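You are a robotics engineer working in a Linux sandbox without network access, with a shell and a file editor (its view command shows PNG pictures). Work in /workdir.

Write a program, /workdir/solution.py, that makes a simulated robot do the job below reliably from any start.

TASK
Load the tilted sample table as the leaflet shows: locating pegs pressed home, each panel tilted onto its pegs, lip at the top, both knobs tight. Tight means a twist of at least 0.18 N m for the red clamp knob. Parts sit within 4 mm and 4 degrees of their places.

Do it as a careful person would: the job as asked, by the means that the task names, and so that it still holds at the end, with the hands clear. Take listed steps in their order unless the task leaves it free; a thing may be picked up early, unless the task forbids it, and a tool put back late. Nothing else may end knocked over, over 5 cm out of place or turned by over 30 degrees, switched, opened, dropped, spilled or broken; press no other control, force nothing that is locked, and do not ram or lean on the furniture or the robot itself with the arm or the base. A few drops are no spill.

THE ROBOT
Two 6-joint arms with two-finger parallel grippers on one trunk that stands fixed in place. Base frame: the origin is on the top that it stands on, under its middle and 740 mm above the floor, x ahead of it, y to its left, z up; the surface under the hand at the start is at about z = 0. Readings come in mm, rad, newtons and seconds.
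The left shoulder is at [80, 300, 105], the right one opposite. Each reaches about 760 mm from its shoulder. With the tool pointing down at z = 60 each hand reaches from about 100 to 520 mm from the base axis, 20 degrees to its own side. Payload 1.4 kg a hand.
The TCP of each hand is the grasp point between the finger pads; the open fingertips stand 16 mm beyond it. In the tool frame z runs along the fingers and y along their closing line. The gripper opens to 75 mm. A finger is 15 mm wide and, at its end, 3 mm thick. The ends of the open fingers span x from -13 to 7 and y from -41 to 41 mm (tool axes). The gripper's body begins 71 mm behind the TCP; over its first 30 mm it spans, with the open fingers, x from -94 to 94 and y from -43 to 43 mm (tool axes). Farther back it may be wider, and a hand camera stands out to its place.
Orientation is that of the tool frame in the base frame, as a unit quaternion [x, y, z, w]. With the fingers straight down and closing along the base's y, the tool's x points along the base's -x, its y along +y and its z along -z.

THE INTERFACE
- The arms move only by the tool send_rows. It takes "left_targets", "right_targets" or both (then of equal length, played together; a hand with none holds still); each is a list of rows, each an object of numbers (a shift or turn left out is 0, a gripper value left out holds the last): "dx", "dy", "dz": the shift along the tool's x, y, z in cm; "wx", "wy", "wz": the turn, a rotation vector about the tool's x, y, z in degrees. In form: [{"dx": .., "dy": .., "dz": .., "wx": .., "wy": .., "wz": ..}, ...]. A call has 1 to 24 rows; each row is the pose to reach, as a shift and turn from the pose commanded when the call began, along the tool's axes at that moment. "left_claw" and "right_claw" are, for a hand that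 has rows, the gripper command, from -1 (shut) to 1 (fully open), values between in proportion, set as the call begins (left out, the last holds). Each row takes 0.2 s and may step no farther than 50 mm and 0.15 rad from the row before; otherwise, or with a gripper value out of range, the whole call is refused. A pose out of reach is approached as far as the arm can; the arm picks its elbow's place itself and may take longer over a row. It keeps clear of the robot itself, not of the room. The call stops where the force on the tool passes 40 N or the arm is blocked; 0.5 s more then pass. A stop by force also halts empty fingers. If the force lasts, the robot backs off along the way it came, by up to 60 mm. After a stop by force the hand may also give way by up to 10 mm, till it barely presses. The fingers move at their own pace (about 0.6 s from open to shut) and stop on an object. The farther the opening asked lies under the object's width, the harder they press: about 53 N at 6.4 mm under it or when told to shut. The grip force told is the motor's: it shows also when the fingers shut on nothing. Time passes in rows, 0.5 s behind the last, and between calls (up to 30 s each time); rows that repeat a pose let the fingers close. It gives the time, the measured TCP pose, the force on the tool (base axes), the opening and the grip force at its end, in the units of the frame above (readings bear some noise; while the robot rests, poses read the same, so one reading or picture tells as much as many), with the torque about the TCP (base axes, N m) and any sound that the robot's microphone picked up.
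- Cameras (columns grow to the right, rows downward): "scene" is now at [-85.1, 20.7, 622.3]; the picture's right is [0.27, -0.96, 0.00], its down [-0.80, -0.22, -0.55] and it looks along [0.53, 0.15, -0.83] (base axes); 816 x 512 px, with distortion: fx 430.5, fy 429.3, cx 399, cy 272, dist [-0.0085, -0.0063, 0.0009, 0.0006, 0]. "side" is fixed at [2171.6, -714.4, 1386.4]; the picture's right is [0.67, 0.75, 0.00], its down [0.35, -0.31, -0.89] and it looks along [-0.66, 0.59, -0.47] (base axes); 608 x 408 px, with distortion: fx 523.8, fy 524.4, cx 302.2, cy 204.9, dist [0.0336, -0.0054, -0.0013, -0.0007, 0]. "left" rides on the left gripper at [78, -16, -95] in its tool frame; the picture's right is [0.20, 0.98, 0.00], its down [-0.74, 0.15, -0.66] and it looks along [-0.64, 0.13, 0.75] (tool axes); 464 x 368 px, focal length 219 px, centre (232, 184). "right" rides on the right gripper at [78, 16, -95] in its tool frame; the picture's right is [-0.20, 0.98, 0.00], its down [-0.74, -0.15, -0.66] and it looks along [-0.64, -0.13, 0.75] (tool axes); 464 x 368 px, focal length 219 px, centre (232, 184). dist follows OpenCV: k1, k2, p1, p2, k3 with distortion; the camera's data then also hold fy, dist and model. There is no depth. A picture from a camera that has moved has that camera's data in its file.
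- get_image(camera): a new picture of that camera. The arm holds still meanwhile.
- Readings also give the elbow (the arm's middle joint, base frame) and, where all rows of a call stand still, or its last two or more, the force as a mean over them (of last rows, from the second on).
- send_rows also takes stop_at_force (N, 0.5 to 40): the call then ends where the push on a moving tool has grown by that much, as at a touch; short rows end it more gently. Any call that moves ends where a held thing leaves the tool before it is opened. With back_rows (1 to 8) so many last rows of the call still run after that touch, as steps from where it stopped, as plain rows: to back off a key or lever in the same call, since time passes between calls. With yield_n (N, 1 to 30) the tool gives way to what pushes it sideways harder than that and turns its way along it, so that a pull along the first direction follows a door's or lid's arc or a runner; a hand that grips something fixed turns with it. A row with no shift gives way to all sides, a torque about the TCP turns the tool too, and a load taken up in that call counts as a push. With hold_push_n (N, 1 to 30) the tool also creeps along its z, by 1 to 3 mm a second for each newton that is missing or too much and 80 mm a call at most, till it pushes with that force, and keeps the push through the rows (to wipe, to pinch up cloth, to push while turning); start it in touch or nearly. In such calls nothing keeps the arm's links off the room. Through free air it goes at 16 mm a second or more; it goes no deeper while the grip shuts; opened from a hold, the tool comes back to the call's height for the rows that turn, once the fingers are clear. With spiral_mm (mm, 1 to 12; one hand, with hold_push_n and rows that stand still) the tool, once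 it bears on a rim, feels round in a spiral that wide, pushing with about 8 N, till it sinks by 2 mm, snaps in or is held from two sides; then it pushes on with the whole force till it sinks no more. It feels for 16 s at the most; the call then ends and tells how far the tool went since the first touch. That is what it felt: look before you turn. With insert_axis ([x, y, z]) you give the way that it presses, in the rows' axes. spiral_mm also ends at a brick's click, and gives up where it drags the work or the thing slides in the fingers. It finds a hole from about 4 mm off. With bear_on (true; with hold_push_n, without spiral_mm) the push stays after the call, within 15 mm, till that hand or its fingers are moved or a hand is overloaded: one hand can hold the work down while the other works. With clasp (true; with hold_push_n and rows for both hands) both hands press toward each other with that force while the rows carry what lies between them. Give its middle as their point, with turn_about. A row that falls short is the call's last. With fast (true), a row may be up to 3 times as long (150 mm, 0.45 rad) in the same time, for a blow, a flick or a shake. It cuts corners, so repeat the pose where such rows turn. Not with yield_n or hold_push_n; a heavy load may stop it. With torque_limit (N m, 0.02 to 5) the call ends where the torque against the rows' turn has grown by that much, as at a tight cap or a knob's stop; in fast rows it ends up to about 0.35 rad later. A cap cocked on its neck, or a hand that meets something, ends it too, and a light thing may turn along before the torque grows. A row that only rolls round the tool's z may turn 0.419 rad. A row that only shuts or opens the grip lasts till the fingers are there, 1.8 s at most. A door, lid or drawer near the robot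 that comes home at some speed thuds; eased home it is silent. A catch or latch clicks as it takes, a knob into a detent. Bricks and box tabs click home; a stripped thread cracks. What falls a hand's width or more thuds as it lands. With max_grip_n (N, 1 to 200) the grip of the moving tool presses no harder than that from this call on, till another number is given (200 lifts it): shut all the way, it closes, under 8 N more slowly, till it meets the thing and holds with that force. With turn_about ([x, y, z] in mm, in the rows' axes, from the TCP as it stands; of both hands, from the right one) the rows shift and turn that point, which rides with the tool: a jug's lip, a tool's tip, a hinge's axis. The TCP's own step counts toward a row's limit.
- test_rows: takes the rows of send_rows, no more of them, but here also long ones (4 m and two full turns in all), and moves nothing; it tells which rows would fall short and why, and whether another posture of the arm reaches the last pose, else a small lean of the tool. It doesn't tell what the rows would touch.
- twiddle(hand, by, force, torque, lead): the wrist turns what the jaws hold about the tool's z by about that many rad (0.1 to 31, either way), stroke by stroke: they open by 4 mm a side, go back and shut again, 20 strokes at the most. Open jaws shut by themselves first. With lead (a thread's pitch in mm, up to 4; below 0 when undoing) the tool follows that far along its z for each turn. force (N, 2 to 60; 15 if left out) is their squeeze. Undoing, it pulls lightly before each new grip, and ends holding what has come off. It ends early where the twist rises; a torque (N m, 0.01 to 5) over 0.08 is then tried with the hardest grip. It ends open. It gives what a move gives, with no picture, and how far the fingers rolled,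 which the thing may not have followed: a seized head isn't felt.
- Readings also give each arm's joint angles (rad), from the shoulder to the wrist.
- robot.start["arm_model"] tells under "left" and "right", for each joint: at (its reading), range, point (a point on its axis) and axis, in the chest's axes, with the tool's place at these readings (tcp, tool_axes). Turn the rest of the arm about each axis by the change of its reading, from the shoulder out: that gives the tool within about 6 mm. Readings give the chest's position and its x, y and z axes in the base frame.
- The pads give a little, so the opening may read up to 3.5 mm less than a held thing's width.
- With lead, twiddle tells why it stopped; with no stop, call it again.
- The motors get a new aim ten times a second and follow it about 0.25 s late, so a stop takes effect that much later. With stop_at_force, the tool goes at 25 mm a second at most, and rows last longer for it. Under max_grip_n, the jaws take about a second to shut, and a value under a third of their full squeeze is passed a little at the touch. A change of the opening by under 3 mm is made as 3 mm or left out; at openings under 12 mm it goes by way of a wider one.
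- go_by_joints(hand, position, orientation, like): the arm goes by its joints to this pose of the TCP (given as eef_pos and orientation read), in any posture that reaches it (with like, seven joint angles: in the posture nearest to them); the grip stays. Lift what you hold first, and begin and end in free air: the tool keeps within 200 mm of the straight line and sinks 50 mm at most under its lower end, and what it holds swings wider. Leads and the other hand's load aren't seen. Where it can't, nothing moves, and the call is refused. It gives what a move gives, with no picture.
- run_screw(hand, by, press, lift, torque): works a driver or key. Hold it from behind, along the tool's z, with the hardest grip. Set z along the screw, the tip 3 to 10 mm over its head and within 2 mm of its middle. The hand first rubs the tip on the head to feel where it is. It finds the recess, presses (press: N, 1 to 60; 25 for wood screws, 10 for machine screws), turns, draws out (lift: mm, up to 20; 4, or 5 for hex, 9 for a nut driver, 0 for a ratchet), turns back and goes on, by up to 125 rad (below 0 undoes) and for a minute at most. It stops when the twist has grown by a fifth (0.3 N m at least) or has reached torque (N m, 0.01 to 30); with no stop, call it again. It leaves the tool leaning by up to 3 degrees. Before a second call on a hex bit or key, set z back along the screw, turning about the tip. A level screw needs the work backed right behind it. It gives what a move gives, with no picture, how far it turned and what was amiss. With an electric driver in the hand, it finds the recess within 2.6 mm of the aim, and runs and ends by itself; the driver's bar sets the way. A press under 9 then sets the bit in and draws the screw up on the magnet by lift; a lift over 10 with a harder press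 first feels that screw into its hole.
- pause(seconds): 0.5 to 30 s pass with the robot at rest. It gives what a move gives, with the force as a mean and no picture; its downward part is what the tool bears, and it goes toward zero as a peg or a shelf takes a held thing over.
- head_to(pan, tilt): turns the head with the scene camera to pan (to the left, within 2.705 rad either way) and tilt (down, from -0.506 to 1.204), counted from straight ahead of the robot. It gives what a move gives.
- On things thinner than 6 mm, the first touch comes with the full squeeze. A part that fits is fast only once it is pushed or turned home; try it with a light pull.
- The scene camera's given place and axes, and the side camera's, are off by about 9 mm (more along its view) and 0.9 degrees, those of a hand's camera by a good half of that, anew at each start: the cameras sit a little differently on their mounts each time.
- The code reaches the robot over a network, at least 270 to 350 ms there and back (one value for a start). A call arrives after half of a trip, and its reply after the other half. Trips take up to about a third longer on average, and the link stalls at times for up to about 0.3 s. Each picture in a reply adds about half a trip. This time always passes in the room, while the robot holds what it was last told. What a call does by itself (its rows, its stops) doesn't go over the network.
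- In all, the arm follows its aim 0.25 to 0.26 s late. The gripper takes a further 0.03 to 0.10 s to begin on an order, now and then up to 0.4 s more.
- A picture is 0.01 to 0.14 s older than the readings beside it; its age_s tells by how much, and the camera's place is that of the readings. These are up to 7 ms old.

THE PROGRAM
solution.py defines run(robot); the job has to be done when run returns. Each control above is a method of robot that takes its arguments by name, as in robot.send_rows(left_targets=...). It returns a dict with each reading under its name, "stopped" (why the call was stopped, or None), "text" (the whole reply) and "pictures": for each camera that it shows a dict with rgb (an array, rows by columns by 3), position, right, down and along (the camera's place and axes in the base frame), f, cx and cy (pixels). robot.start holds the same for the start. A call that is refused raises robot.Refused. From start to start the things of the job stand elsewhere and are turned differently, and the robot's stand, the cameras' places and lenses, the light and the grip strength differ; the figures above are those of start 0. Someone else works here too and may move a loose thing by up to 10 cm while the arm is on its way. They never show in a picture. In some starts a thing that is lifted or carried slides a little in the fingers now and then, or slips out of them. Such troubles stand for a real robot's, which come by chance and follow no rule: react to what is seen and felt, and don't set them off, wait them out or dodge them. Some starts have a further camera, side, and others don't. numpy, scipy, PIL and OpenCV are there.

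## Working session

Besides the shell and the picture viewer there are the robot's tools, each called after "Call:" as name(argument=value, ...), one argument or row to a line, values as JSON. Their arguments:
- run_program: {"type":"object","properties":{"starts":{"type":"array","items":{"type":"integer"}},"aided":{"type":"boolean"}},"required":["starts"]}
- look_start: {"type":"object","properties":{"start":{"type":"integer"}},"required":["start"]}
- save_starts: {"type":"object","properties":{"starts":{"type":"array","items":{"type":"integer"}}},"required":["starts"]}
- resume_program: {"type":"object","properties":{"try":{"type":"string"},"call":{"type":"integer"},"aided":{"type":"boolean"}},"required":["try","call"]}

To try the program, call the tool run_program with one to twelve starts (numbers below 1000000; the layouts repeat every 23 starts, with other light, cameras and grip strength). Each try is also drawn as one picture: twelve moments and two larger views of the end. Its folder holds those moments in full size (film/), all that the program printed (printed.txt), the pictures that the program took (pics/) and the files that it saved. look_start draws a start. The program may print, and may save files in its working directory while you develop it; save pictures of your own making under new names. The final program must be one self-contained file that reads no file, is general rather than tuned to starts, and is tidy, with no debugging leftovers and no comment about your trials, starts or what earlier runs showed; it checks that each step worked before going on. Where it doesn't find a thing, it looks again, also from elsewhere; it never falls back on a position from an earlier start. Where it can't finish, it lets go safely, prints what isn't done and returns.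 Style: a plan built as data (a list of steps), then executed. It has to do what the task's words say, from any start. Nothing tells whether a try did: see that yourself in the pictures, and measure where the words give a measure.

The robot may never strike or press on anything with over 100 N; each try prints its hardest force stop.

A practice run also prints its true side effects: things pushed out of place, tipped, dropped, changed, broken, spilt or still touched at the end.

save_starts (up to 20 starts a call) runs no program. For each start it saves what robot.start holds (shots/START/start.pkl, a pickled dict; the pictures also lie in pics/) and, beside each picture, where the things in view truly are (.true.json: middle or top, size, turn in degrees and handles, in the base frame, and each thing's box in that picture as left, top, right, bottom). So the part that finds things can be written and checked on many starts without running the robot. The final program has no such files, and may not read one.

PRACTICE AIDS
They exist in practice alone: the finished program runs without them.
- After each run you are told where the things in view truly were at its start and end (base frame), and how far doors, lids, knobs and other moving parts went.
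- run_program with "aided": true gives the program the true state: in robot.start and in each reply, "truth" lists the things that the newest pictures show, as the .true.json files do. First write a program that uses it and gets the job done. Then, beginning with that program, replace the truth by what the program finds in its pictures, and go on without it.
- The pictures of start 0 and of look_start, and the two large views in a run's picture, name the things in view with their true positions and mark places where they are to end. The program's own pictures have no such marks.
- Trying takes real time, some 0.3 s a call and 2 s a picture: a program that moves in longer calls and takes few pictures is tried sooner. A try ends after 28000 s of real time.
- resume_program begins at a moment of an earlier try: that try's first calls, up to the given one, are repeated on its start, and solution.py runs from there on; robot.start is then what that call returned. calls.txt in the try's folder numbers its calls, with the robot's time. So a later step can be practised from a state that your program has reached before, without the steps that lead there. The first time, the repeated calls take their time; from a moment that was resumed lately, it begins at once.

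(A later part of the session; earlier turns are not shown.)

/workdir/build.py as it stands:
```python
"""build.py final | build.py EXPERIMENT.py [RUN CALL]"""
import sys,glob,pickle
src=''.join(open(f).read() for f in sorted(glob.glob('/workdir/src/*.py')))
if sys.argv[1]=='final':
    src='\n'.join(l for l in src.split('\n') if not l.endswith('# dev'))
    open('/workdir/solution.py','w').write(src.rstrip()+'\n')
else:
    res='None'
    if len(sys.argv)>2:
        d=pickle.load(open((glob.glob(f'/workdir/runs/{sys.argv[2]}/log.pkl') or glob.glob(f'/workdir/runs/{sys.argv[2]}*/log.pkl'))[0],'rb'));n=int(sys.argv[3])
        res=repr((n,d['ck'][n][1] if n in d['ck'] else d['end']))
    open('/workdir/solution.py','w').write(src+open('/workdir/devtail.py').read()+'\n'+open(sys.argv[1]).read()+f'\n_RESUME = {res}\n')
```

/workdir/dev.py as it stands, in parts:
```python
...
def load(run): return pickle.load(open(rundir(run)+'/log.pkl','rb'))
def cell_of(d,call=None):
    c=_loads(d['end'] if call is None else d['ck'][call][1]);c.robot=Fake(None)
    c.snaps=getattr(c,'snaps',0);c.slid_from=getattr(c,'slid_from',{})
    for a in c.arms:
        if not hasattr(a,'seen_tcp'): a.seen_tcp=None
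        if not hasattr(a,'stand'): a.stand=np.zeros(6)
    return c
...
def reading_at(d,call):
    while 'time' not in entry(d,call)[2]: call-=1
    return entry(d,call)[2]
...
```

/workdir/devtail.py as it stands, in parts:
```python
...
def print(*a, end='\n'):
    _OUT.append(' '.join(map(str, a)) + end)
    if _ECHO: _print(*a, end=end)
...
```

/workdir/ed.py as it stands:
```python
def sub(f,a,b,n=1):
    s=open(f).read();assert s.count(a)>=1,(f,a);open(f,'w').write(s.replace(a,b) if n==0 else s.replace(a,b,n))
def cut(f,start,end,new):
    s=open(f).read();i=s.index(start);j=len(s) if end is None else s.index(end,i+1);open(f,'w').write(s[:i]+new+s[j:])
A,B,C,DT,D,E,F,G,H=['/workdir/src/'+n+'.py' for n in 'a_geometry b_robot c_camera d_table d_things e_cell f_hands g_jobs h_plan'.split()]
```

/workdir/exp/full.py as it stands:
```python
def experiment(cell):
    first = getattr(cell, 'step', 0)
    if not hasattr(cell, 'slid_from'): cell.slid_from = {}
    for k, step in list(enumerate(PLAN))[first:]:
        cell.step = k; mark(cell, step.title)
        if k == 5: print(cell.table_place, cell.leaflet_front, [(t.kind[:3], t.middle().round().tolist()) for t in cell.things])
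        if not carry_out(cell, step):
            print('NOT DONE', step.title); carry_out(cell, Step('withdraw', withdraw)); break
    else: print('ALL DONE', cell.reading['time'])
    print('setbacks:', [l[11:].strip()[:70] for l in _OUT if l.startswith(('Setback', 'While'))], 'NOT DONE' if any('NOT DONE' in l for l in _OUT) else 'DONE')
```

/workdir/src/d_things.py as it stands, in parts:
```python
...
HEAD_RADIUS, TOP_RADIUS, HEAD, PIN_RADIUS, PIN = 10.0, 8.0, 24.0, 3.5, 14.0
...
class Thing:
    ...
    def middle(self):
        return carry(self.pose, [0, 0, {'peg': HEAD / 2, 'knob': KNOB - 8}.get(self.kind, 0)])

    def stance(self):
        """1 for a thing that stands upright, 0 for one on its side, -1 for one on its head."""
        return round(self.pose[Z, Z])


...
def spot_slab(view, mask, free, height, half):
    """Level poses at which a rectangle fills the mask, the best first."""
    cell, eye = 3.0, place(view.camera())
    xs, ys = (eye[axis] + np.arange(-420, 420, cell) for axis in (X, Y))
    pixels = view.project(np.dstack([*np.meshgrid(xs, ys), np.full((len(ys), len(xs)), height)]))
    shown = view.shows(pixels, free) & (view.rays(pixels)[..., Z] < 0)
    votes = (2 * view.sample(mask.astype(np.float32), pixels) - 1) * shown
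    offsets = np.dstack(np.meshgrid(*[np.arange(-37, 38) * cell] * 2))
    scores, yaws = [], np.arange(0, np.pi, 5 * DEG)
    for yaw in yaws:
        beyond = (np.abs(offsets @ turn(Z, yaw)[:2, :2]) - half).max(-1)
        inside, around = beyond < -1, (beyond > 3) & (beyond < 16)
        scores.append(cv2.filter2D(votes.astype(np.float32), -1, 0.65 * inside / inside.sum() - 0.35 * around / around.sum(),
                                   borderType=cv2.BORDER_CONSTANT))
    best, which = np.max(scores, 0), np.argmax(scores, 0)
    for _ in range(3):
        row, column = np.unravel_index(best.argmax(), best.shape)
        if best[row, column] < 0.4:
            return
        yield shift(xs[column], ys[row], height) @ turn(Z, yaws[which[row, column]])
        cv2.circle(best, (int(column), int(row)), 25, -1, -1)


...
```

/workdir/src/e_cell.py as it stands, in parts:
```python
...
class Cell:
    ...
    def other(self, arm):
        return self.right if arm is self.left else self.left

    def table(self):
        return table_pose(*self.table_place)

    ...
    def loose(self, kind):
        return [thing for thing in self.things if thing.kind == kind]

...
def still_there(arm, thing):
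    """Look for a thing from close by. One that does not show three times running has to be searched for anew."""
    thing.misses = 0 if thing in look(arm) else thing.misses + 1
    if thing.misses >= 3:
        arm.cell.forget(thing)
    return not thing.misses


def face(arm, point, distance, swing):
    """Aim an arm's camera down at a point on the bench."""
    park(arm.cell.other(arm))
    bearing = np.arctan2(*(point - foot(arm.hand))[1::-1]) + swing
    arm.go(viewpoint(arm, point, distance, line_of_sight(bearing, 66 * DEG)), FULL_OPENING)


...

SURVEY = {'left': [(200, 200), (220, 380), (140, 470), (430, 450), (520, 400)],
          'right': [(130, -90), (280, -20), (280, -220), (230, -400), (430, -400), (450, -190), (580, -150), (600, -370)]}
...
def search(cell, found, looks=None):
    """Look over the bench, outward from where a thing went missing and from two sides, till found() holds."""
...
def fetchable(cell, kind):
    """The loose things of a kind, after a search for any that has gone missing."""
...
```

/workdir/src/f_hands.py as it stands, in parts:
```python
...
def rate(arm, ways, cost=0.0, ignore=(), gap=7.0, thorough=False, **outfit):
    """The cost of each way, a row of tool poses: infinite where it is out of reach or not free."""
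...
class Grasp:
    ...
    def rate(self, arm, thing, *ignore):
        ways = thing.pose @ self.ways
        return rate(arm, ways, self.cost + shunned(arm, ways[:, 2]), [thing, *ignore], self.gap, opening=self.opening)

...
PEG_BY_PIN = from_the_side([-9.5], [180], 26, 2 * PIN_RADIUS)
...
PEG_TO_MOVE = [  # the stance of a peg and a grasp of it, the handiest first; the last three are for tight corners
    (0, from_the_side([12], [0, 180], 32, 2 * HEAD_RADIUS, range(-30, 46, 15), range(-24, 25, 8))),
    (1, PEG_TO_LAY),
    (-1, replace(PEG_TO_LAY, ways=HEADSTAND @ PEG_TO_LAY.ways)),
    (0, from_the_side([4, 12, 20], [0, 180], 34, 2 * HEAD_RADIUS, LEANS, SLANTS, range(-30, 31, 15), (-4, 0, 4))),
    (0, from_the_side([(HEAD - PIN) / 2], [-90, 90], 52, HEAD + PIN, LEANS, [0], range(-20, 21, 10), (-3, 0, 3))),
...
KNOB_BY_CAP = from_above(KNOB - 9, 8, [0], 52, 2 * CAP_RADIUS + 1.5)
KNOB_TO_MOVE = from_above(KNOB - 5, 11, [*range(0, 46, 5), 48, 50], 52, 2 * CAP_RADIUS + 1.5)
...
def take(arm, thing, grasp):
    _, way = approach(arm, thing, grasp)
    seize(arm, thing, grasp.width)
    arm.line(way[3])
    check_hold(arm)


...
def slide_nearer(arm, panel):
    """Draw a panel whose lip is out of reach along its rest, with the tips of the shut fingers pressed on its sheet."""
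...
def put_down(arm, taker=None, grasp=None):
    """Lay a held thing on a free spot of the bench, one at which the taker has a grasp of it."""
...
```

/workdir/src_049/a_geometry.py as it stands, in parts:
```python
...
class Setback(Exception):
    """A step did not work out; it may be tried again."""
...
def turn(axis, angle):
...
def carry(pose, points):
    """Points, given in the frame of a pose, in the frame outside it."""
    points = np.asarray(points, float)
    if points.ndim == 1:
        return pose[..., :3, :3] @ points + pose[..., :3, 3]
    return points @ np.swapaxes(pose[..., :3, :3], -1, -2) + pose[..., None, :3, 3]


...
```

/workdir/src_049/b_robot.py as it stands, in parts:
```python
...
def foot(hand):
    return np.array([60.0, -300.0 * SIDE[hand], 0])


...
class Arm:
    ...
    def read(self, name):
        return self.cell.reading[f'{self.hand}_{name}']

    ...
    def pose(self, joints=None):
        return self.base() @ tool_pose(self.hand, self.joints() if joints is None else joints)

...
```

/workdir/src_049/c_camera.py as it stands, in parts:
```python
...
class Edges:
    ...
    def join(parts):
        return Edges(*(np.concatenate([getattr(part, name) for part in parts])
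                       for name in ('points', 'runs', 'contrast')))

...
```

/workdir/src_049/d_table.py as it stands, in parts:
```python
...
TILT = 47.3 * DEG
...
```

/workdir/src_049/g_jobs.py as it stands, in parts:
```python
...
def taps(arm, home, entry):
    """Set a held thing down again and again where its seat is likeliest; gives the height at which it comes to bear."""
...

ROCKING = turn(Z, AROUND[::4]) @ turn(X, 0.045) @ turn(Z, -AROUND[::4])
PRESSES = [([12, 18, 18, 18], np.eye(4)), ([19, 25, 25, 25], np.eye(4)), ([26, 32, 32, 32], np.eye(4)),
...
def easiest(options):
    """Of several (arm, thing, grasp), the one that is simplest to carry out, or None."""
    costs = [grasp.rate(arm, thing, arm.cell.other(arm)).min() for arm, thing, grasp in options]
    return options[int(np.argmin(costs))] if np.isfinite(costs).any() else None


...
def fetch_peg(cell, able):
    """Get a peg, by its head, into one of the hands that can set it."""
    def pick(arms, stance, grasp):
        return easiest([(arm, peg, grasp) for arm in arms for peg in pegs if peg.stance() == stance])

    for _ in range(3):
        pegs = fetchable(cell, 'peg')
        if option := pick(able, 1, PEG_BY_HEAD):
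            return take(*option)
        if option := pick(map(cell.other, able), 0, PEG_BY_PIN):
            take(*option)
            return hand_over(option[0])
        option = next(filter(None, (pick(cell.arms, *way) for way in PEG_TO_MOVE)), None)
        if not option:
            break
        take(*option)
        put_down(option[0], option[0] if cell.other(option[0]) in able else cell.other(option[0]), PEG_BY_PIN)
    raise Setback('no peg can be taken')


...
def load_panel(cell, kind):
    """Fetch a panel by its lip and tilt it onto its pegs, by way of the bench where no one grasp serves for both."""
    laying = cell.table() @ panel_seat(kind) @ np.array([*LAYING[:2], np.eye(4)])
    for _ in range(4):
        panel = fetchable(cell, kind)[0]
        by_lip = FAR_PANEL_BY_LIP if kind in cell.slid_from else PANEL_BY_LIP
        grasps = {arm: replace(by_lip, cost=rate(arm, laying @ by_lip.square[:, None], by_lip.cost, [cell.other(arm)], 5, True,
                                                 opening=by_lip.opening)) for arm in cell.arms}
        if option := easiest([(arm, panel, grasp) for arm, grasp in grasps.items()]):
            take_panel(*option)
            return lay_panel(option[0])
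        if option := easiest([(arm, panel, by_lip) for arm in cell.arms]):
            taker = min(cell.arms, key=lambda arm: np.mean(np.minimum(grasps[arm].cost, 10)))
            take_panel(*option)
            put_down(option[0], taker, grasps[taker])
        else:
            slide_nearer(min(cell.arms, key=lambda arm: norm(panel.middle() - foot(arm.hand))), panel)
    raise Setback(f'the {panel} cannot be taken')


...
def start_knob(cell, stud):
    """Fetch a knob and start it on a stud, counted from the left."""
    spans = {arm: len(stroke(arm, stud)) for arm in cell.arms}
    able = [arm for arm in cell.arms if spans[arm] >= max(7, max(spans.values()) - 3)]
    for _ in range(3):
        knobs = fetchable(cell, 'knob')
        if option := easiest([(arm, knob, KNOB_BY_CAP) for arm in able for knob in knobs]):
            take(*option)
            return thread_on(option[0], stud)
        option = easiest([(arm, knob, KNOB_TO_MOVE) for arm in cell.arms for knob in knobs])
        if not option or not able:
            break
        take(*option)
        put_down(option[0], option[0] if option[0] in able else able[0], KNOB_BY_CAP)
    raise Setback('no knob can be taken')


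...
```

```bash
cd /workdir && cut -c1-220 runs/051_start134/out.txt | sed -n '/press peg 6/,$p' | grep -v "^tap\|^held\|^table" | head -50; cat show.py calls.py; grep -l "" runs/*/out.txt | while read f; do s=$(echo $f | sed 's/.*start\([0-9]*\).*/\1/'); [ $((s%23)) = 19 ] && echo $f; done
```

```text
--- press peg 6 home call 66 t 156.7 real 198
[371.4   99.94  -0.01] 596.0 [('sil', [261.0, 353.0, 32.0]), ('peg', [395.0, -210.0, 10.0]), ('gol', [433.0, 384.0, 32.0]), ('blo', [291.0, -222.0, 20.0]), ('peg', [119.0, -172.0, 10.0]), ('peg', [318.0, -223.0, 32.0]), 
put peg [254. -72.  11.]
--- press peg 5 home call 218 t 436.2 real 572
put peg [ 373. -258.   11.]
--- press peg 4 home call 262 t 530.2 real 684
put peg [190. -39.  12.]
--- press peg 3 home call 314 t 640.8 real 813
put peg [ 174. -114.   11.]
--- press peg 2 home call 363 t 752.3 real 943
put peg [ 169. -118.   13.]
--- press peg 1 home call 413 t 863.2 real 1055
Setback in "press peg 1 home": no peg can be taken.
Setback in "press peg 1 home": no peg can be taken.
Setback in "press peg 1 home": no peg can be taken.
Setback in "press peg 1 home": no peg can be taken.
Setback in "press peg 1 home": no peg can be taken.
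Setback in "press peg 1 home": no peg can be taken.
Setback in "press peg 1 home": no peg can be taken.
Setback in "press peg 1 home": no peg can be taken.
Setback in "press peg 1 home": no peg can be taken.
Setback in "press peg 1 home": no peg can be taken.
Setback in "press peg 1 home": no peg can be taken.
Setback in "press peg 1 home": no peg can be taken.
NOT DONE press peg 1 home
setbacks: ['"press peg 6 home": peg 6 did not go home.', '"press peg 1 home": no peg can be taken.', '"press peg 1 home": no peg can be taken.', '"press peg 1 home": no peg can be taken.', '"press peg 1 home": no peg can
"""show.py RUN first last [scale]: the pictures of a run"""
from dev import *
d=load(sys.argv[1]);vs=d['views'][int(sys.argv[2]):(int(sys.argv[3]) or None)];s=float(sys.argv[4]) if len(sys.argv)>4 else 1
ims=[up(entry(d,v['call'])[2]['pictures'][v['hand']]['rgb'],s) for v in vs]
save('a',montage(ims,min(len(ims),int(1900/464/s)),[f"{v['call']}{v['hand'][0]}" for v in vs]))
"""calls.py RUN a b"""
from dev import *
d=load(sys.argv[1])
for c in range(int(sys.argv[2]),int(sys.argv[3])+1):
    n,kw,r=entry(d,c)
    if 'time' not in r: print(c,n,kw);continue
    h='left' if 'left_targets' in kw or kw.get('hand')=='left' else 'right'
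    extra=[l for l in r['text'].split('\n') if not l.startswith(('left_','right_','chest','head pan','time')) and 'joints allow' not in l]
    print(c,n,h[0],r['time'],len(kw.get(h+'_targets',[])),{k:(np.round(v,2).tolist() if not isinstance(v,str) else v) for k,v in kw.items() if 'targets' not in k},r[h+'_eef_pos'],'F',r[h+'_ft_force'],r.get(h+'_mean force',''),'w',r[h+'_gripper_width'],extra)
runs/014_start19/out.txt
runs/048_start88/out.txt
runs/051_start134/out.txt
```

```bash
cd /workdir && export OMP_NUM_THREADS=1 && sed -n '/press peg 6/,/press peg 5/p' runs/051_start134/out.txt | cut -c1-1500; cat > t64.py <<'E'
from dev import *
for run in ('51_134','48_88'):
    d=load(run);k=[k for k,(t,_) in d['ck'].items() if t=='press peg 1 home'][0]
    c=cell_of(d,k);c.reading=reading_at(d,k)
    print(run,c.table_place,[(t.middle().round(1),np.degrees(np.arctan2(*t.pose[1::-1,Z])).round(),t.seen_from,t.stance()) for t in c.loose('peg')])
    for peg in c.loose('peg'):
        print(carry(inv(c.table()@turn(X,-TILT)),peg.middle()))
        for arm in c.arms:
            for i,(s,g) in enumerate([(0,PEG_BY_PIN)]+PEG_TO_MOVE):
                if s==peg.stance():
                    print(arm.hand,i,[(gap,round(replace(g,gap=gap).rate(arm,peg,c.other(arm)).min(),2)) for gap in (7,5,3,1)])
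E
python3 t64.py
```

```text
--- press peg 6 home call 66 t 156.7 real 198
[371.4   99.94  -0.01] 596.0 [('sil', [261.0, 353.0, 32.0]), ('peg', [395.0, -210.0, 10.0]), ('gol', [433.0, 384.0, 32.0]), ('blo', [291.0, -222.0, 20.0]), ('peg', [119.0, -172.0, 10.0]), ('peg', [318.0, -223.0, 32.0]), ('peg', [318.0, -170.0, 33.0]), ('peg', [323.0, 14.0, 9.0]), ('bla', [588.0, -117.0, 29.0]), ('kno', [320.0, -367.0, 19.0]), ('kno', [495.0, -319.0, 19.0]), ('peg', [168.0, -236.0, 8.0])]
held 24 0.89 [ 1.7 -0.1 -0.2  0.   0.3  0. ] table 113 0.79 [ 0.2 -0.6  0.5] tap -1.6 -1.4 13.6 > 13.1; tap -1.1 1.5 9.9 > 8.7; tap -1.2 0.8 10.0 > 9.3; tap -0.3 0.3 10.4 > 9.0; tap 1.8 -0.3 13.8 > 13.8; tap -2.4 -1.2 13.7 > 13.8; tap 3.3 -1.4 14.2 > 14.2; tap -4.7 -1.4 14.1 > 14.2; tap 2.9 -2.0 14.0 > 13.8; tap 2.2 -1.8 13.9 > 13.8; tap 1.4 -0.3 13.9 > 14.1; tap -1.0 -1.7 13.7 > 13.8; tap 1.2 2.6 13.9 > 14.2; tap 0.8 -1.5 13.8 > 13.9; tap 1.5 1.3 13.9 > 14.0; tap -0.5 0.1 10.2 > 8.8; tap 1.1 -2.7 13.6 > 13.6; tap -2.2 2.7 14.2 > 14.3; held 26 0.96 [ 0.4 -0.1 -0.2 -0.  -0.3 -0. ] table 123 0.88 [ 1.1 -0.7  1.4] tap -1.7 1.1 14.2 > 14.2; tap 0.5 -0.8 10.3 > 9.2; tap -0.7 0.7 14.5 > 14.0; tap 1.3 0.8 13.9 > 13.2; tap -1.7 -1.0 14.1 > 14.2; tap 0.7 -1.6 9.9 > 9.3; tap 0.7 2.0 14.3 > 14.2; tap 2.1 0.4 14.0 > 13.3; tap -0.5 0.6 13.7 > 13.2; tap -0.9 -2.1 13.9 > 13.9; tap 1.0 -2.0 10.8 > 9.4; tap -0.7 4.3 14.0 > 14.4; tap -2.9 -1.3 14.2 > 14.2; tap 3.8 -1.8 14.4 > 14.4; tap -2.7 3.7 13.8 > 13.0; tap -2.8 1.5 14.3 > 14.2; tap 2.8 2.7 14.1 > 13.5; tap -1.4 0.4 14.2 > 14.0; Setback in "press peg 6 home": peg 6 did not go home.
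put peg [254. -72.  11.]
held 26 0.96 [ 1.7 -0.3 -0.3 -0.  -0.1 -0. ] table 68 0.84 [-0.8  0.3  1. ] tap -0.8 -3.0 13.9 > 13.9; tap 0.4 -0.0 13.9 > 13.7; tap -1.6 -0.9 9.9 > 6.5; 18 [-1.1 -3.5  3.3] 0 25 [-1.  -4.6 -1.2] 1 right [ 0.  -1.1 -0.4]
--- press peg 5 home call 218 t 436.2 real 572
setbacks: ['"press peg 6 home": peg 6 did not go home.', '"press peg 1 home": no peg can be taken.', '"press peg 1 home": no peg can be taken.', '"press peg 1 home": no peg can be taken.', '"press peg 1 home": no peg can be taken.', '"press peg 1 home": no peg can be taken.', '"press peg 1 home": no peg can be taken.', '"press peg 1 home": no peg can be taken.', '"press peg 1 home": no peg can be taken.', '"press peg 1 home": no peg can be taken.', '"press peg 1 home": no peg can be taken.', '"press peg 1 home": no peg can be taken.', '"press peg 1 home": no peg can be taken.'] NOT DONE
51_134 [371.4   99.94  -0.01] [(array([325.7,  16.7,   7.6]), np.float64(-73.0), np.float64(263.0798255946016), 0)]
[ 83.59 -45.1  -55.37]
left 0 [(7, np.float64(inf)), (5, np.float64(inf)), (3, np.float64(inf)), (1, np.float64(inf))]
left 1 [(7, np.float64(inf)), (5, np.float64(inf)), (3, np.float64(inf)), (1, np.float64(5.41))]
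left 4 [(7, np.float64(inf)), (5, np.float64(6.84)), (3, np.float64(6.84)), (1, np.float64(6.08))]
left 5 [(7, np.float64(inf)), (5, np.float64(2.89)), (3, np.float64(2.89)), (1, np.float64(2.89))]
left 6 [(7, np.float64(inf)), (5, np.float64(6.07)), (3, np.float64(4.51)), (1, np.float64(4.51))]
right 0 [(7, np.float64(inf)), (5, np.float64(inf)), (3, np.float64(inf)), (1, np.float64(inf))]
right 1 [(7, np.float64(inf)), (5, np.float64(inf)), (3, np.float64(4.25)), (1, np.float64(4.25))]
right 4 [(7, np.float64(inf)), (5, np.float64(6.05)), (3, np.float64(4.38)), (1, np.float64(4.38))]
right 5 [(7, np.float64(inf)), (5, np.float64(3.56)), (3, np.float64(3.56)), (1, np.float64(3.56))]
right 6 [(7, np.float64(inf)), (5, np.float64(3.58)), (3, np.float64(3.58)), (1, np.float64(3.58))]
48_88 [372.18 101.45  -0.01] [(array([323.1,  12. ,  10.5]), np.float64(-84.0), np.float64(272.15711749082584), 0)]
[ 89.81 -48.46 -52.51]
left 0 [(7, np.float64(inf)), (5, np.float64(inf)), (3, np.float64(inf)), (1, np.float64(inf))]
left 1 [(7, np.float64(inf)), (5, np.float64(3.82)), (3, np.float64(3.82)), (1, np.float64(3.82))]
left 4 [(7, np.float64(6.96)), (5, np.float64(4.0)), (3, np.float64(4.0)), (1, np.float64(4.0))]
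left 5 [(7, np.float64(2.56)), (5, np.float64(2.56)), (3, np.float64(2.56)), (1, np.float64(2.56))]
left 6 [(7, np.float64(4.21)), (5, np.float64(4.1)), (3, np.float64(4.1)), (1, np.float64(4.1))]
right 0 [(7, np.float64(inf)), (5, np.float64(inf)), (3, np.float64(inf)), (1, np.float64(inf))]
right 1 [(7, np.float64(inf)), (5, np.float64(inf)), (3, np.float64(4.15)), (1, np.float64(4.15))]
right 4 [(7, np.float64(5.73)), (5, np.float64(4.29)), (3, np.float64(4.29)), (1, np.float64(4.29))]
right 5 [(7, np.float64(2.73)), (5, np.float64(2.73)), (3, np.float64(2.73)), (1, np.float64(2.73))]
right 6 [(7, np.float64(3.74)), (5, np.float64(3.08)), (3, np.float64(3.08)), (1, np.float64(3.08))]
```

```bash
cd /workdir && cat > t65.py <<'E'
import glob,re,numpy as np,collections
H=[];seqs=[]
for f in sorted(glob.glob('runs/04[1-8]_*/out.txt')+glob.glob('runs/05*/out.txt')):
    s=open(f).read()
    for sec in s.split('--- ')[1:]:
        if not sec.startswith('press peg'): continue
        for part in sec.split('table ')[1:]:
            t=[tuple(map(float,m)) for m in re.findall(r'tap (\S+) (\S+) (\S+) > (\S+);',part)]
            if not t: continue
            ok=bool(re.search(r'\] 1 |\] [2-6] ',part))
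            seqs.append((f,sec[:11],np.array(t),part))
print(len(seqs),collections.Counter(len(s[2]) for s in seqs))
last=np.array([s[2][-1,3] for s in seqs if len(s[2])<18]);oth=np.concatenate([s[2][:-1,3] for s in seqs])
b=np.arange(0,19,1.)
print(b);print(np.histogram(last,b)[0]);print(np.histogram(oth,b)[0])
for f,n,t,p in seqs:
    if (t[:-1,3]<11).any(): print(f[5:17],n,t[:,3])
E
python3 t65.py
```

```text
107 Counter({2: 32, 1: 23, 3: 21, 4: 9, 5: 9, 18: 6, 7: 1, 10: 1, 12: 1, 6: 1, 8: 1, 17: 1, 11: 1})
[ 0.  1.  2.  3.  4.  5.  6.  7.  8.  9. 10. 11. 12. 13. 14. 15. 16. 17.
 18.]
[ 0  0  0  1  4 19 29 28 20  0  0  0  0  0  0  0  0  0]
[  0   0   0   0   0   0   0   0  21  31   7   6  48 134  53   3   0   0]
048_start100 press peg 5 [8.6 8.1]
048_start100 press peg 4 [14.5 14.6  8.8 14.3 14.3 14.4 14.7 14.2 14.2 14.3  8.9 14.3 14.2 14.1
 14.3 14.5 14.3 14.3]
048_start100 press peg 3 [14.5 14.5  9.5 13.7 14.3  9.6 14.3 14.4 13.6 14.2 14.4 14.2 13.8 14.4
 14.3 14.2 13.8 14.2]
048_start100 press peg 2 [9.4 9.7 9.8 5.1]
048_start100 press peg 1 [9.5 9.6 9.7 9.7 5.1]
048_start104 press peg 3 [13.5 13.5 12.5 12.6  8.8  8.1]
048_start108 press peg 6 [10.1  9.7  8.6  7.6]
048_start108 press peg 5 [8.8 6.5]
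048_start77/ press peg 5 [8.5 7.5]
048_start77/ press peg 4 [ 8.9  9.1 13.7 14.1 14.  14.  13.8  7.7]
048_start77/ press peg 3 [9.  9.2 9.2 8.9 5.2]
048_start77/ press peg 2 [9.9 9.9 5.7]
048_start77/ press peg 1 [10.2 10.2 10.6 10.4  5.2]
048_start79/ press peg 4 [ 8.8  8.5  8.5  8.8 13.4  8.8 12.8 13.4 13.2 13.6 13.5 13.5 13.6 13.1
 13.1 13.7  8.3]
048_start85/ press peg 6 [13.8  8.9  9.1  6.7]
048_start85/ press peg 5 [8.5 8.3]
048_start88/ press peg 4 [10.1  8.3]
048_start88/ press peg 3 [ 9.3 15.2  7. ]
048_start94/ press peg 5 [9.4 6.8]
048_start94/ press peg 4 [12.6  8.7 12.5  8.3]
051_start133 press peg 5 [13.2 13.3 13.4 13.  13.7 13.4  8.5 12.9 13.6 13.6  8.5]
051_start133 press peg 4 [13.8 13.4 13.6 13.4 13.4 13.4  9.2 13.5 12.8 13.4 13.6 13.8 13.5 13.5
 13.1 13.9 13.3 13.8]
051_start134 press peg 6 [13.1  8.7  9.3  9.  13.8 13.8 14.2 14.2 13.8 13.8 14.1 13.8 14.2 13.9
 14.   8.8 13.6 14.3]
051_start134 press peg 6 [14.2  9.2 14.  13.2 14.2  9.3 14.2 13.3 13.2 13.9  9.4 14.4 14.2 14.4
 13.  14.2 13.5 14. ]
051_start135 press peg 6 [ 9.3 12.7  7.7]
051_start135 press peg 4 [13.3  9.7  8.4]
051_start135 press peg 3 [13.2  9.4 13.2 13.4  6.6]
051_start136 press peg 6 [9.1 6.2]
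051_start137 press peg 4 [10.1  9.8  5. ]
051_start137 press peg 3 [13.9  8.9 14.1  6.3]
051_start137 press peg 1 [14.1  9.4  6.8]
```

```bash
cd /workdir && for d in src_041 src_043 src_044 src_045 src_046 src_048; do grep -n "height < PIN\|PIN - " $d/g_jobs.py | cut -c1-140; done; grep -h "tap" runs/046_start77/out.txt | head -2 | cut -c1-400; grep -h "tap" runs/044_start*/out.txt | head -2 | cut -c1-400
```

```text
87:        if any(height < PIN - 5.5 for height in taps(arm, home, PIN)) and press_home(arm, home):
92:        if any(height < PIN - 5.5 for height in taps(arm, home, PIN)) and press_home(arm, home):
92:        if any(height < PIN - 5.5 for height in taps(arm, home, PIN)) and press_home(arm, home, snaps):
101:        if any(height < PIN - 5.5 for height in taps(arm, home, PIN)) and press_home(arm, home, snaps):
101:        if any(height < PIN - 5.5 for height in taps(arm, home, PIN)) and press_home(arm, home, snaps):
101:        if any(height < PIN - 5.5 for height in taps(arm, home, PIN)) and press_home(arm, home, snaps):
```

```bash
cd /workdir && ls runs/046_start77 runs/044_start* | head -20; grep -A1 "press peg 5" runs/046_start77/out.txt | cut -c1-400;  grep -A1 "press peg 5" runs/043_start*/out.txt | head -4| cut -c1-400; sed -n 60,80p src_046/g_jobs.py
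```

```text
runs/044_start15:
calls.txt
film
film.png
log.pkl
out.txt
pics
printed.txt
solution.py

runs/044_start20:
calls.txt
film
film.png
log.pkl
out.txt
pics
printed.txt
solution.py

--- press peg 5 home call 118 t 270.5 real 419
SLIP? 1.01 held 34 0.77 [-0.2 -0.  -0.8 -0.  -0.2 -0. ] handover 54 0.93 [-0.03 -1.42  1.11]
runs/043_start13/out.txt:--- press peg 5 home call 88 t 195.2 real 264
runs/043_start13/out.txt-held 12 0.71 [ 0.3 -0.3  1.2  0.   0.2 -0. ] table 110 0.87 [ 0.2 -0.7  0.4] 0: -0.6 -0.1 8.8 > 6.5; 18 [-1.2 -3.4  0.5]  25 [-0.8 -5.  -5. ] snap right [ 1.7 -1.  -3.6]
--
runs/043_start15/out.txt:--- press peg 5 home call 87 t 188.5 real 267
    return 0.85 * np.exp(-(norm(spots[..., None, :] - SPOTS, axis=-1) / 1.5) ** 4)


def taps(arm, home, entry):
    """Set a held thing down again and again where its seat is likeliest; gives the height at which it comes to bear."""
    odds, drift = (1 + (SPOTS ** 2).sum(-1) / 3) ** -2.5, np.zeros(2)
    for k in range(18):
        spot = SPOTS[np.argmax(catch_odds(SPOTS) @ odds)]
        over, under = (home @ shift(*spot - drift, entry + z) @ inv(arm.held.pose) for z in (10, -8))
        arm.line(over, learn=0)
        arm.line(under, pace=0.13, learn=0)
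        reached = over_home(arm, home)[:2]
        drift += 0.3 * (reached - spot)
        odds *= 1 - catch_odds(reached)
        print(f'{k}:', *over_home(arm, home).round(1), end=' ')
        bear_down(arm, home, [6, 9, 9])
        check_hold(arm)
        print('>', over_home(arm, home)[Z].round(1), end='; ')
        yield over_home(arm, home)[Z]
```

```bash
cd /workdir && cat > t65.py <<'E'
import glob,re,numpy as np,collections
seqs=[]
for f in sorted(glob.glob('runs/04[1-8]_*/out.txt')+glob.glob('runs/05*/out.txt')):
    s=open(f).read()
    for sec in s.split('--- ')[1:]:
        if not sec.startswith('press peg'): continue
        for part in sec.split('table ')[1:]:
            t=[tuple(map(float,m)) for m in re.findall(r'(?:tap|\d+:) (\S+) (\S+) (\S+) > (\S+);',part)]
            if t: seqs.append((f,sec[:11],np.array(t),part))
print(len(seqs),sorted(collections.Counter(len(s[2]) for s in seqs).items()))
last=np.array([s[2][-1,3] for s in seqs if len(s[2])<18]);oth=np.concatenate([s[2][:-1,3] for s in seqs])
b=np.arange(7,17,.5)
print(b);print(np.histogram(last,b)[0]);print(np.histogram(oth,b)[0])
for f,n,t,p in seqs:
    if ((t[:-1,3]<12)&(t[:-1,3]>10)).any(): print(f[5:17],n,' '.join(f'{a:.1f}>{b:.1f}' for a,b in t[:9,2:]))
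print('pressed but no snap')
for f,n,t,p in seqs:
    if len(t)<18 and p.count('32 [')>=2: print(f[5:17],n,t[:,3],p[p.rfind(';')+1:][:150].strip())
E
python3 t65.py
```

```text
398 [(1, 111), (2, 111), (3, 78), (4, 24), (5, 24), (6, 11), (7, 8), (8, 2), (9, 2), (10, 3), (11, 5), (12, 1), (15, 1), (16, 8), (17, 1), (18, 8)]
[ 7.   7.5  8.   8.5  9.   9.5 10.  10.5 11.  11.5 12.  12.5 13.  13.5
 14.  14.5 15.  15.5 16.  16.5]
[55 49 49  7  0  2  0  0  1  0  1  0  2  0  0  0  0  0  0]
[  0   0   0  51  40  42  28  46  52  50  74  81 146 151  96  34  18   3
   0]
041_start1/o press peg 5 11.8>11.4 12.2>10.9 11.9>11.4 9.4>6.2
041_start1/o press peg 4 12.1>11.4 12.0>11.3 12.3>10.9 11.9>9.9 11.6>10.6 11.3>11.3 11.8>11.1 12.3>10.3 11.7>11.6
041_start1/o press peg 4 11.3>10.2 9.5>6.5
041_start10/ press peg 4 12.8>11.0 12.7>11.6 11.6>4.1
041_start10/ press peg 3 11.1>11.1 11.0>11.0 8.0>6.9
041_start10/ press peg 2 10.7>10.9 7.4>6.2
041_start11/ press peg 3 11.3>10.7 10.2>5.6
041_start22/ press peg 6 10.9>11.4 11.5>11.5 7.4>6.3
041_start22/ press peg 5 11.1>11.1 11.2>11.2 11.3>11.1 11.3>11.2 8.3>7.2
041_start22/ press peg 4 11.4>11.7 11.7>11.3 9.0>6.4
041_start6/o press peg 5 10.9>10.8 11.0>10.5 10.4>10.4 10.5>10.4 10.5>10.3 10.9>10.4 10.9>10.3 11.2>10.7 10.8>10.7
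041_start6/o press peg 4 11.2>11.1 11.3>11.1 11.1>10.8 11.5>11.4 10.6>11.0 11.3>11.1 10.9>10.8 11.0>10.8 11.1>10.6
041_start6/o press peg 2 11.6>11.3 11.5>11.5 11.4>11.1 7.5>6.6
041_start9/o press peg 4 12.3>11.7 12.3>12.1 12.4>11.4 9.6>8.0
041_start9/o press peg 3 11.3>11.1 11.4>11.0 10.3>7.0
041_start9/o press peg 2 10.8>10.9 10.6>10.8 7.7>6.5
043_start13/ press peg 3 11.3>11.3 7.8>6.6
043_start15/ press peg 4 11.1>11.5 11.3>11.0 8.0>6.5
043_start15/ press peg 3 11.6>11.5 10.5>8.6 11.6>11.4 11.7>11.4 11.4>11.4 8.5>7.3
043_start15/ press peg 2 11.4>11.2 11.2>11.1 11.2>11.3 11.3>11.4 7.2>6.4
043_start17/ press peg 4 13.2>11.6 12.8>12.5 10.0>5.3
043_start17/ press peg 2 11.0>10.9 10.9>10.8 11.0>10.7 10.8>10.9 10.6>10.6 11.0>11.1 6.9>5.8
043_start17/ press peg 1 11.0>11.4 7.3>6.1
043_start18/ press peg 1 10.7>11.6 7.3>5.0
043_start20/ press peg 3 10.0>9.9 10.4>10.3 7.3>5.8
043_start20/ press peg 2 10.4>10.2 10.2>10.0 7.2>6.2
043_start20/ press peg 1 10.9>11.5 11.4>11.5 7.6>6.5
043_start21/ press peg 4 11.9>11.7 8.1>7.1
043_start21/ press peg 2 10.6>10.8 10.6>10.7 10.4>10.4 10.2>10.4 10.5>10.5 7.1>4.0
043_start24/ press peg 3 11.6>11.4 11.7>11.6 8.1>7.2
043_start27/ press peg 4 11.8>10.8 11.9>10.8 11.9>11.0 11.8>10.7 11.8>10.8 11.9>10.7 11.6>10.7 11.7>10.9 11.6>10.7
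043_start27/ press peg 4 11.1>10.2 10.9>9.8 11.0>9.9 10.8>9.9 11.1>10.2 10.8>9.6 11.3>10.0 11.0>9.7 11.1>9.6
043_start29/ press peg 4 11.7>11.7 11.8>11.8 11.5>11.5 11.7>11.7 11.8>11.8 11.5>10.9 8.1>7.1
043_start29/ press peg 3 11.4>11.4 11.2>11.5 7.8>7.2
043_start29/ press peg 2 11.1>10.9 10.9>10.8 10.9>10.6 7.4>7.0
043_start29/ press peg 1 10.2>10.7 9.8>10.9 6.6>5.8
043_start31/ press peg 5 10.9>10.9 7.8>2.9
043_start35/ press peg 3 10.9>10.7 10.4>7.8
043_start35/ press peg 2 12.9>11.5 9.7>4.0
043_start35/ press peg 1 11.1>11.0 11.1>11.0 7.4>6.3
044_start20/ press peg 2 11.7>11.7 12.0>11.8 7.8>6.7
044_start23/ press peg 5 13.0>11.7 12.2>11.8 11.8>11.6 9.7>7.2
044_start23/ press peg 4 13.2>11.4 8.8>3.6
044_start30/ press peg 4 12.0>11.1 12.5>11.8 12.7>12.1 12.3>11.5 12.2>11.5 12.4>11.9 9.1>3.3
044_start33/ press peg 4 10.5>10.3 14.4>14.4 14.2>14.0 10.2>9.4 13.9>14.4 10.4>6.6
044_start33/ press peg 1 11.3>11.6 11.1>11.3 11.2>11.2 11.1>11.0 6.9>4.4
044_start34/ press peg 5 12.2>11.8 12.0>11.7 8.6>6.8
044_start34/ press peg 3 13.4>12.3 13.5>12.5 13.4>12.3 13.2>12.3 13.7>12.0 13.5>12.7 13.1>11.9 13.2>12.4 13.2>12.5
044_start35/ press peg 2 14.5>13.8 12.8>9.0 15.2>13.1 14.2>13.4 14.4>13.5 14.2>13.7 14.3>13.5 13.9>13.1 14.3>12.9
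044_start45/ press peg 1 13.0>11.5 12.5>11.5 12.3>7.0
045_start55/ press peg 4 13.1>12.9 12.8>12.6 12.8>12.4 13.0>12.7 12.7>12.3 12.9>12.8 12.7>11.9 12.7>12.7 12.6>11.7
046_start47/ press peg 2 11.7>11.5 11.6>11.5 11.4>11.3 11.5>11.3 11.5>11.3 7.3>6.9
046_start47/ press peg 1 11.5>11.5 7.5>6.4
046_start53/ press peg 3 13.7>12.3 13.7>12.1 13.2>12.1 13.1>12.6 13.7>11.9 12.0>7.1
048_start100 press peg 6 12.3>12.3 12.7>12.3 12.8>12.4 12.5>11.9 12.5>12.0 12.8>12.7 10.0>7.9
048_start108 press peg 6 11.0>10.1 11.1>9.7 10.6>8.6 10.9>7.6
048_start77/ press peg 1 10.4>10.2 10.4>10.2 10.4>10.6 10.5>10.4 6.9>5.2
048_start83/ press peg 5 11.6>11.3 11.9>11.6 11.6>11.5 10.5>7.4
048_start88/ press peg 4 11.3>10.1 9.7>8.3
048_start89/ press peg 5 12.7>11.8 9.3>7.6
051_start129 press peg 1 11.3>11.9 7.8>6.1
051_start137 press peg 4 10.1>10.1 10.0>9.8 9.0>5.0
pressed but no snap
043_start27/ press peg 5 [7.2] 18 [ 2.5 -2.   5.8]  25 [ 8.  -2.1  0.7]  32 [14.8 -2.4 -7.5]  26 [14.9 -3.1 -7.8]  32 [15.  -2.6 -8.6]  left [11.9 -2.2 -3.6]
043_start27/ press peg 3 [7.7] 18 [ 4.9 -1.1  6.1]  25 [ 6.6 -1.6  5.1]  32 [18.8 -3.2 -6.2]  26 [18.1 -1.4 -6.6]  32 [-0.6  2.4 11.6]  left [14.1 -1.8 -4. ]
046_start77/ press peg 6 [8.4] 18 [0.2 0.7 7.3] 0 25 [0.2 1.1 6.6] 0 32 [1.  1.6 5.5] 0 26 [2.3 1.6 5.2] 0 32 [1.  1.8 5.4] 0 left [0.7 1.5 8. ]
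held 25 0.96 [-0.5  0.2  0.7  0.
```

```bash
cd /workdir && export OMP_NUM_THREADS=1 && python3 - <<'E'
from ed import *
sub(G,'''ROCKING = turn(''','''def finds_hole(arm, home):
    """Tap a held peg around its hole; tells whether the pin sank deep, or well below where it bore before."""
    rim = 0.0
    for height in taps(arm, home, PIN):
        if height < max(PIN - 5.5, rim - 3.7):
            return True
        rim = max(rim, height)
    return False


ROCKING = turn(''')
sub(G,"if any(height < PIN - 5.5 for height in taps(arm, home, PIN)) and press_home","if finds_hole(arm, home) and press_home")
sub(G,"""        option = next(filter(None, (pick(cell.arms, *way) for way in PEG_TO_MOVE)), None)
        if not option:
            break
        take(*option)
        put_down(option[0], option[0] if cell.other(option[0]) in able else cell.other(option[0]), PEG_BY_PIN)
""","""        options = (pick(cell.arms, stance, replace(grasp, gap=gap)) for gap in (7, 5) for stance, grasp in PEG_TO_MOVE)
        if option := next(filter(None, options), None):
            take(*option)
            put_down(option[0], option[0] if cell.other(option[0]) in able else cell.other(option[0]), PEG_BY_PIN)
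        else:
            look_closer(cell, pegs)
""")
sub(G,"""    for _ in range(3):
        knobs = fetchable(cell, 'knob')
""","""    if not able:
        raise Setback('no hand can turn a knob on this stud')
    for _ in range(3):
        knobs = fetchable(cell, 'knob')
""")
sub(G,"""        option = easiest([(arm, knob, KNOB_TO_MOVE) for arm in cell.arms for knob in knobs])
        if not option or not able:
            break
        take(*option)
        put_down(option[0], option[0] if option[0] in able else able[0], KNOB_BY_CAP)
""","""        if option := easiest([(arm, knob, KNOB_TO_MOVE) for arm in cell.arms for knob in knobs]):
            take(*option)
            put_down(option[0], option[0] if option[0] in able else able[0], KNOB_BY_CAP)
        else:
            look_closer(cell, knobs)
""")
sub(G,"slide_nearer(min(cell.arms, key=lambda arm: norm(panel.middle() - foot(arm.hand))), panel)","slide_nearer(cell.nearer(panel), panel)")
sub(E,"""    def table(self):
""","""    def nearer(self, thing):
        return min(self.arms, key=lambda arm: norm(thing.middle() - foot(arm.hand)))

    def table(self):
""")
sub(E,"""SURVEY = {""",'''def look_closer(cell, things):
    """Measure things anew from close by, each from a side drawn by chance."""
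    for thing in things:
        face(cell.nearer(thing), thing.middle(), 200, cell.chance.uniform(-1, 1))
        still_there(cell.nearer(thing), thing)


SURVEY = {''')
E
python3 build.py exp/full.py 051_start134 413; python3 -c "import solution"
```

```text
(no output)
```

Call:
resume_program(
  try="051_start134",
  call=413,
)

```text
start 134: the program ran to its end; ended at 1679 s after 357 calls; force stops 0; side effects: none; picture: runs/052_start134/film.png
truly, at the start (base frame, mm): silver sample panel middle [271.0, 353.0, 41.0], turned -90.0 degrees; gold sample panel middle [443.0, 384.0, 41.0], turned -82.0 degrees; black sample panel middle [599.0, -115.0, 41.0], turned -126.0 degrees; white locating peg middle [332.0, 20.0, 10.0], turned -83.0 degrees; white locating peg middle [331.0, -170.0, 25.0], turned -91.0 degrees; white locating peg middle [129.0, -168.0, 10.0], turned -70.0 degrees; white locating peg middle [330.0, -222.0, 25.0], turned -91.0 degrees; white locating peg middle [175.0, -234.0, 10.0], turned -39.0 degrees; white locating peg middle [409.0, -202.0, 10.0], turned -101.0 degrees; red clamp knob middle [334.0, -367.0, 13.0], turned -24.0 degrees; red clamp knob middle [508.0, -317.0, 13.0], turned 47.0 degrees; panel rest middle [271.0, 353.0, 15.0], turned -90.0 degrees; peg block middle [303.0, -222.0, 10.0], turned -91.0 degrees; panel rest middle [443.0, 384.0, 15.0], turned -82.0 degrees; panel rest middle [599.0, -115.0, 15.0], turned -126.0 degrees; batch tag carton middle [750.0, -535.0, 45.0], turned -101.0 degrees
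truly, at the end (base frame, mm): silver sample panel middle [432.0, -26.0, 133.0], turned -90.0 degrees; gold sample panel middle [432.0, 225.0, 133.0], turned -90.0 degrees; black sample panel middle [432.0, 99.0, 133.0], turned -90.0 degrees; white locating peg middle [379.0, 257.0, 67.0], turned 103.0 degrees; white locating peg middle [379.0, 69.0, 67.0], turned -113.0 degrees; white locating peg middle [379.0, 195.0, 67.0], turned 82.0 degrees; white locating peg middle [379.0, -57.0, 67.0], turned 127.0 degrees; white locating peg middle [379.0, 131.0, 67.0], turned 69.0 degrees; white locating peg middle [379.0, 5.0, 67.0], turned -47.0 degrees; red clamp knob middle [433.0, 163.0, 139.0], turned -20.0 degrees; red clamp knob middle [433.0, 37.0, 139.0], turned -154.0 degrees; panel rest middle [271.0, 353.0, 15.0], turned -90.0 degrees; peg block middle [303.0, -222.0, 10.0], turned -91.0 degrees; panel rest middle [443.0, 385.0, 15.0], turned -82.0 degrees
setbacks: [] DONE

calls 770 pictures 33 cpu 25.8
```

```bash
cd /workdir && python3 build.py exp/full.py && rm -rf src_053 && cp -r src src_053
```

```text
(no output)
```

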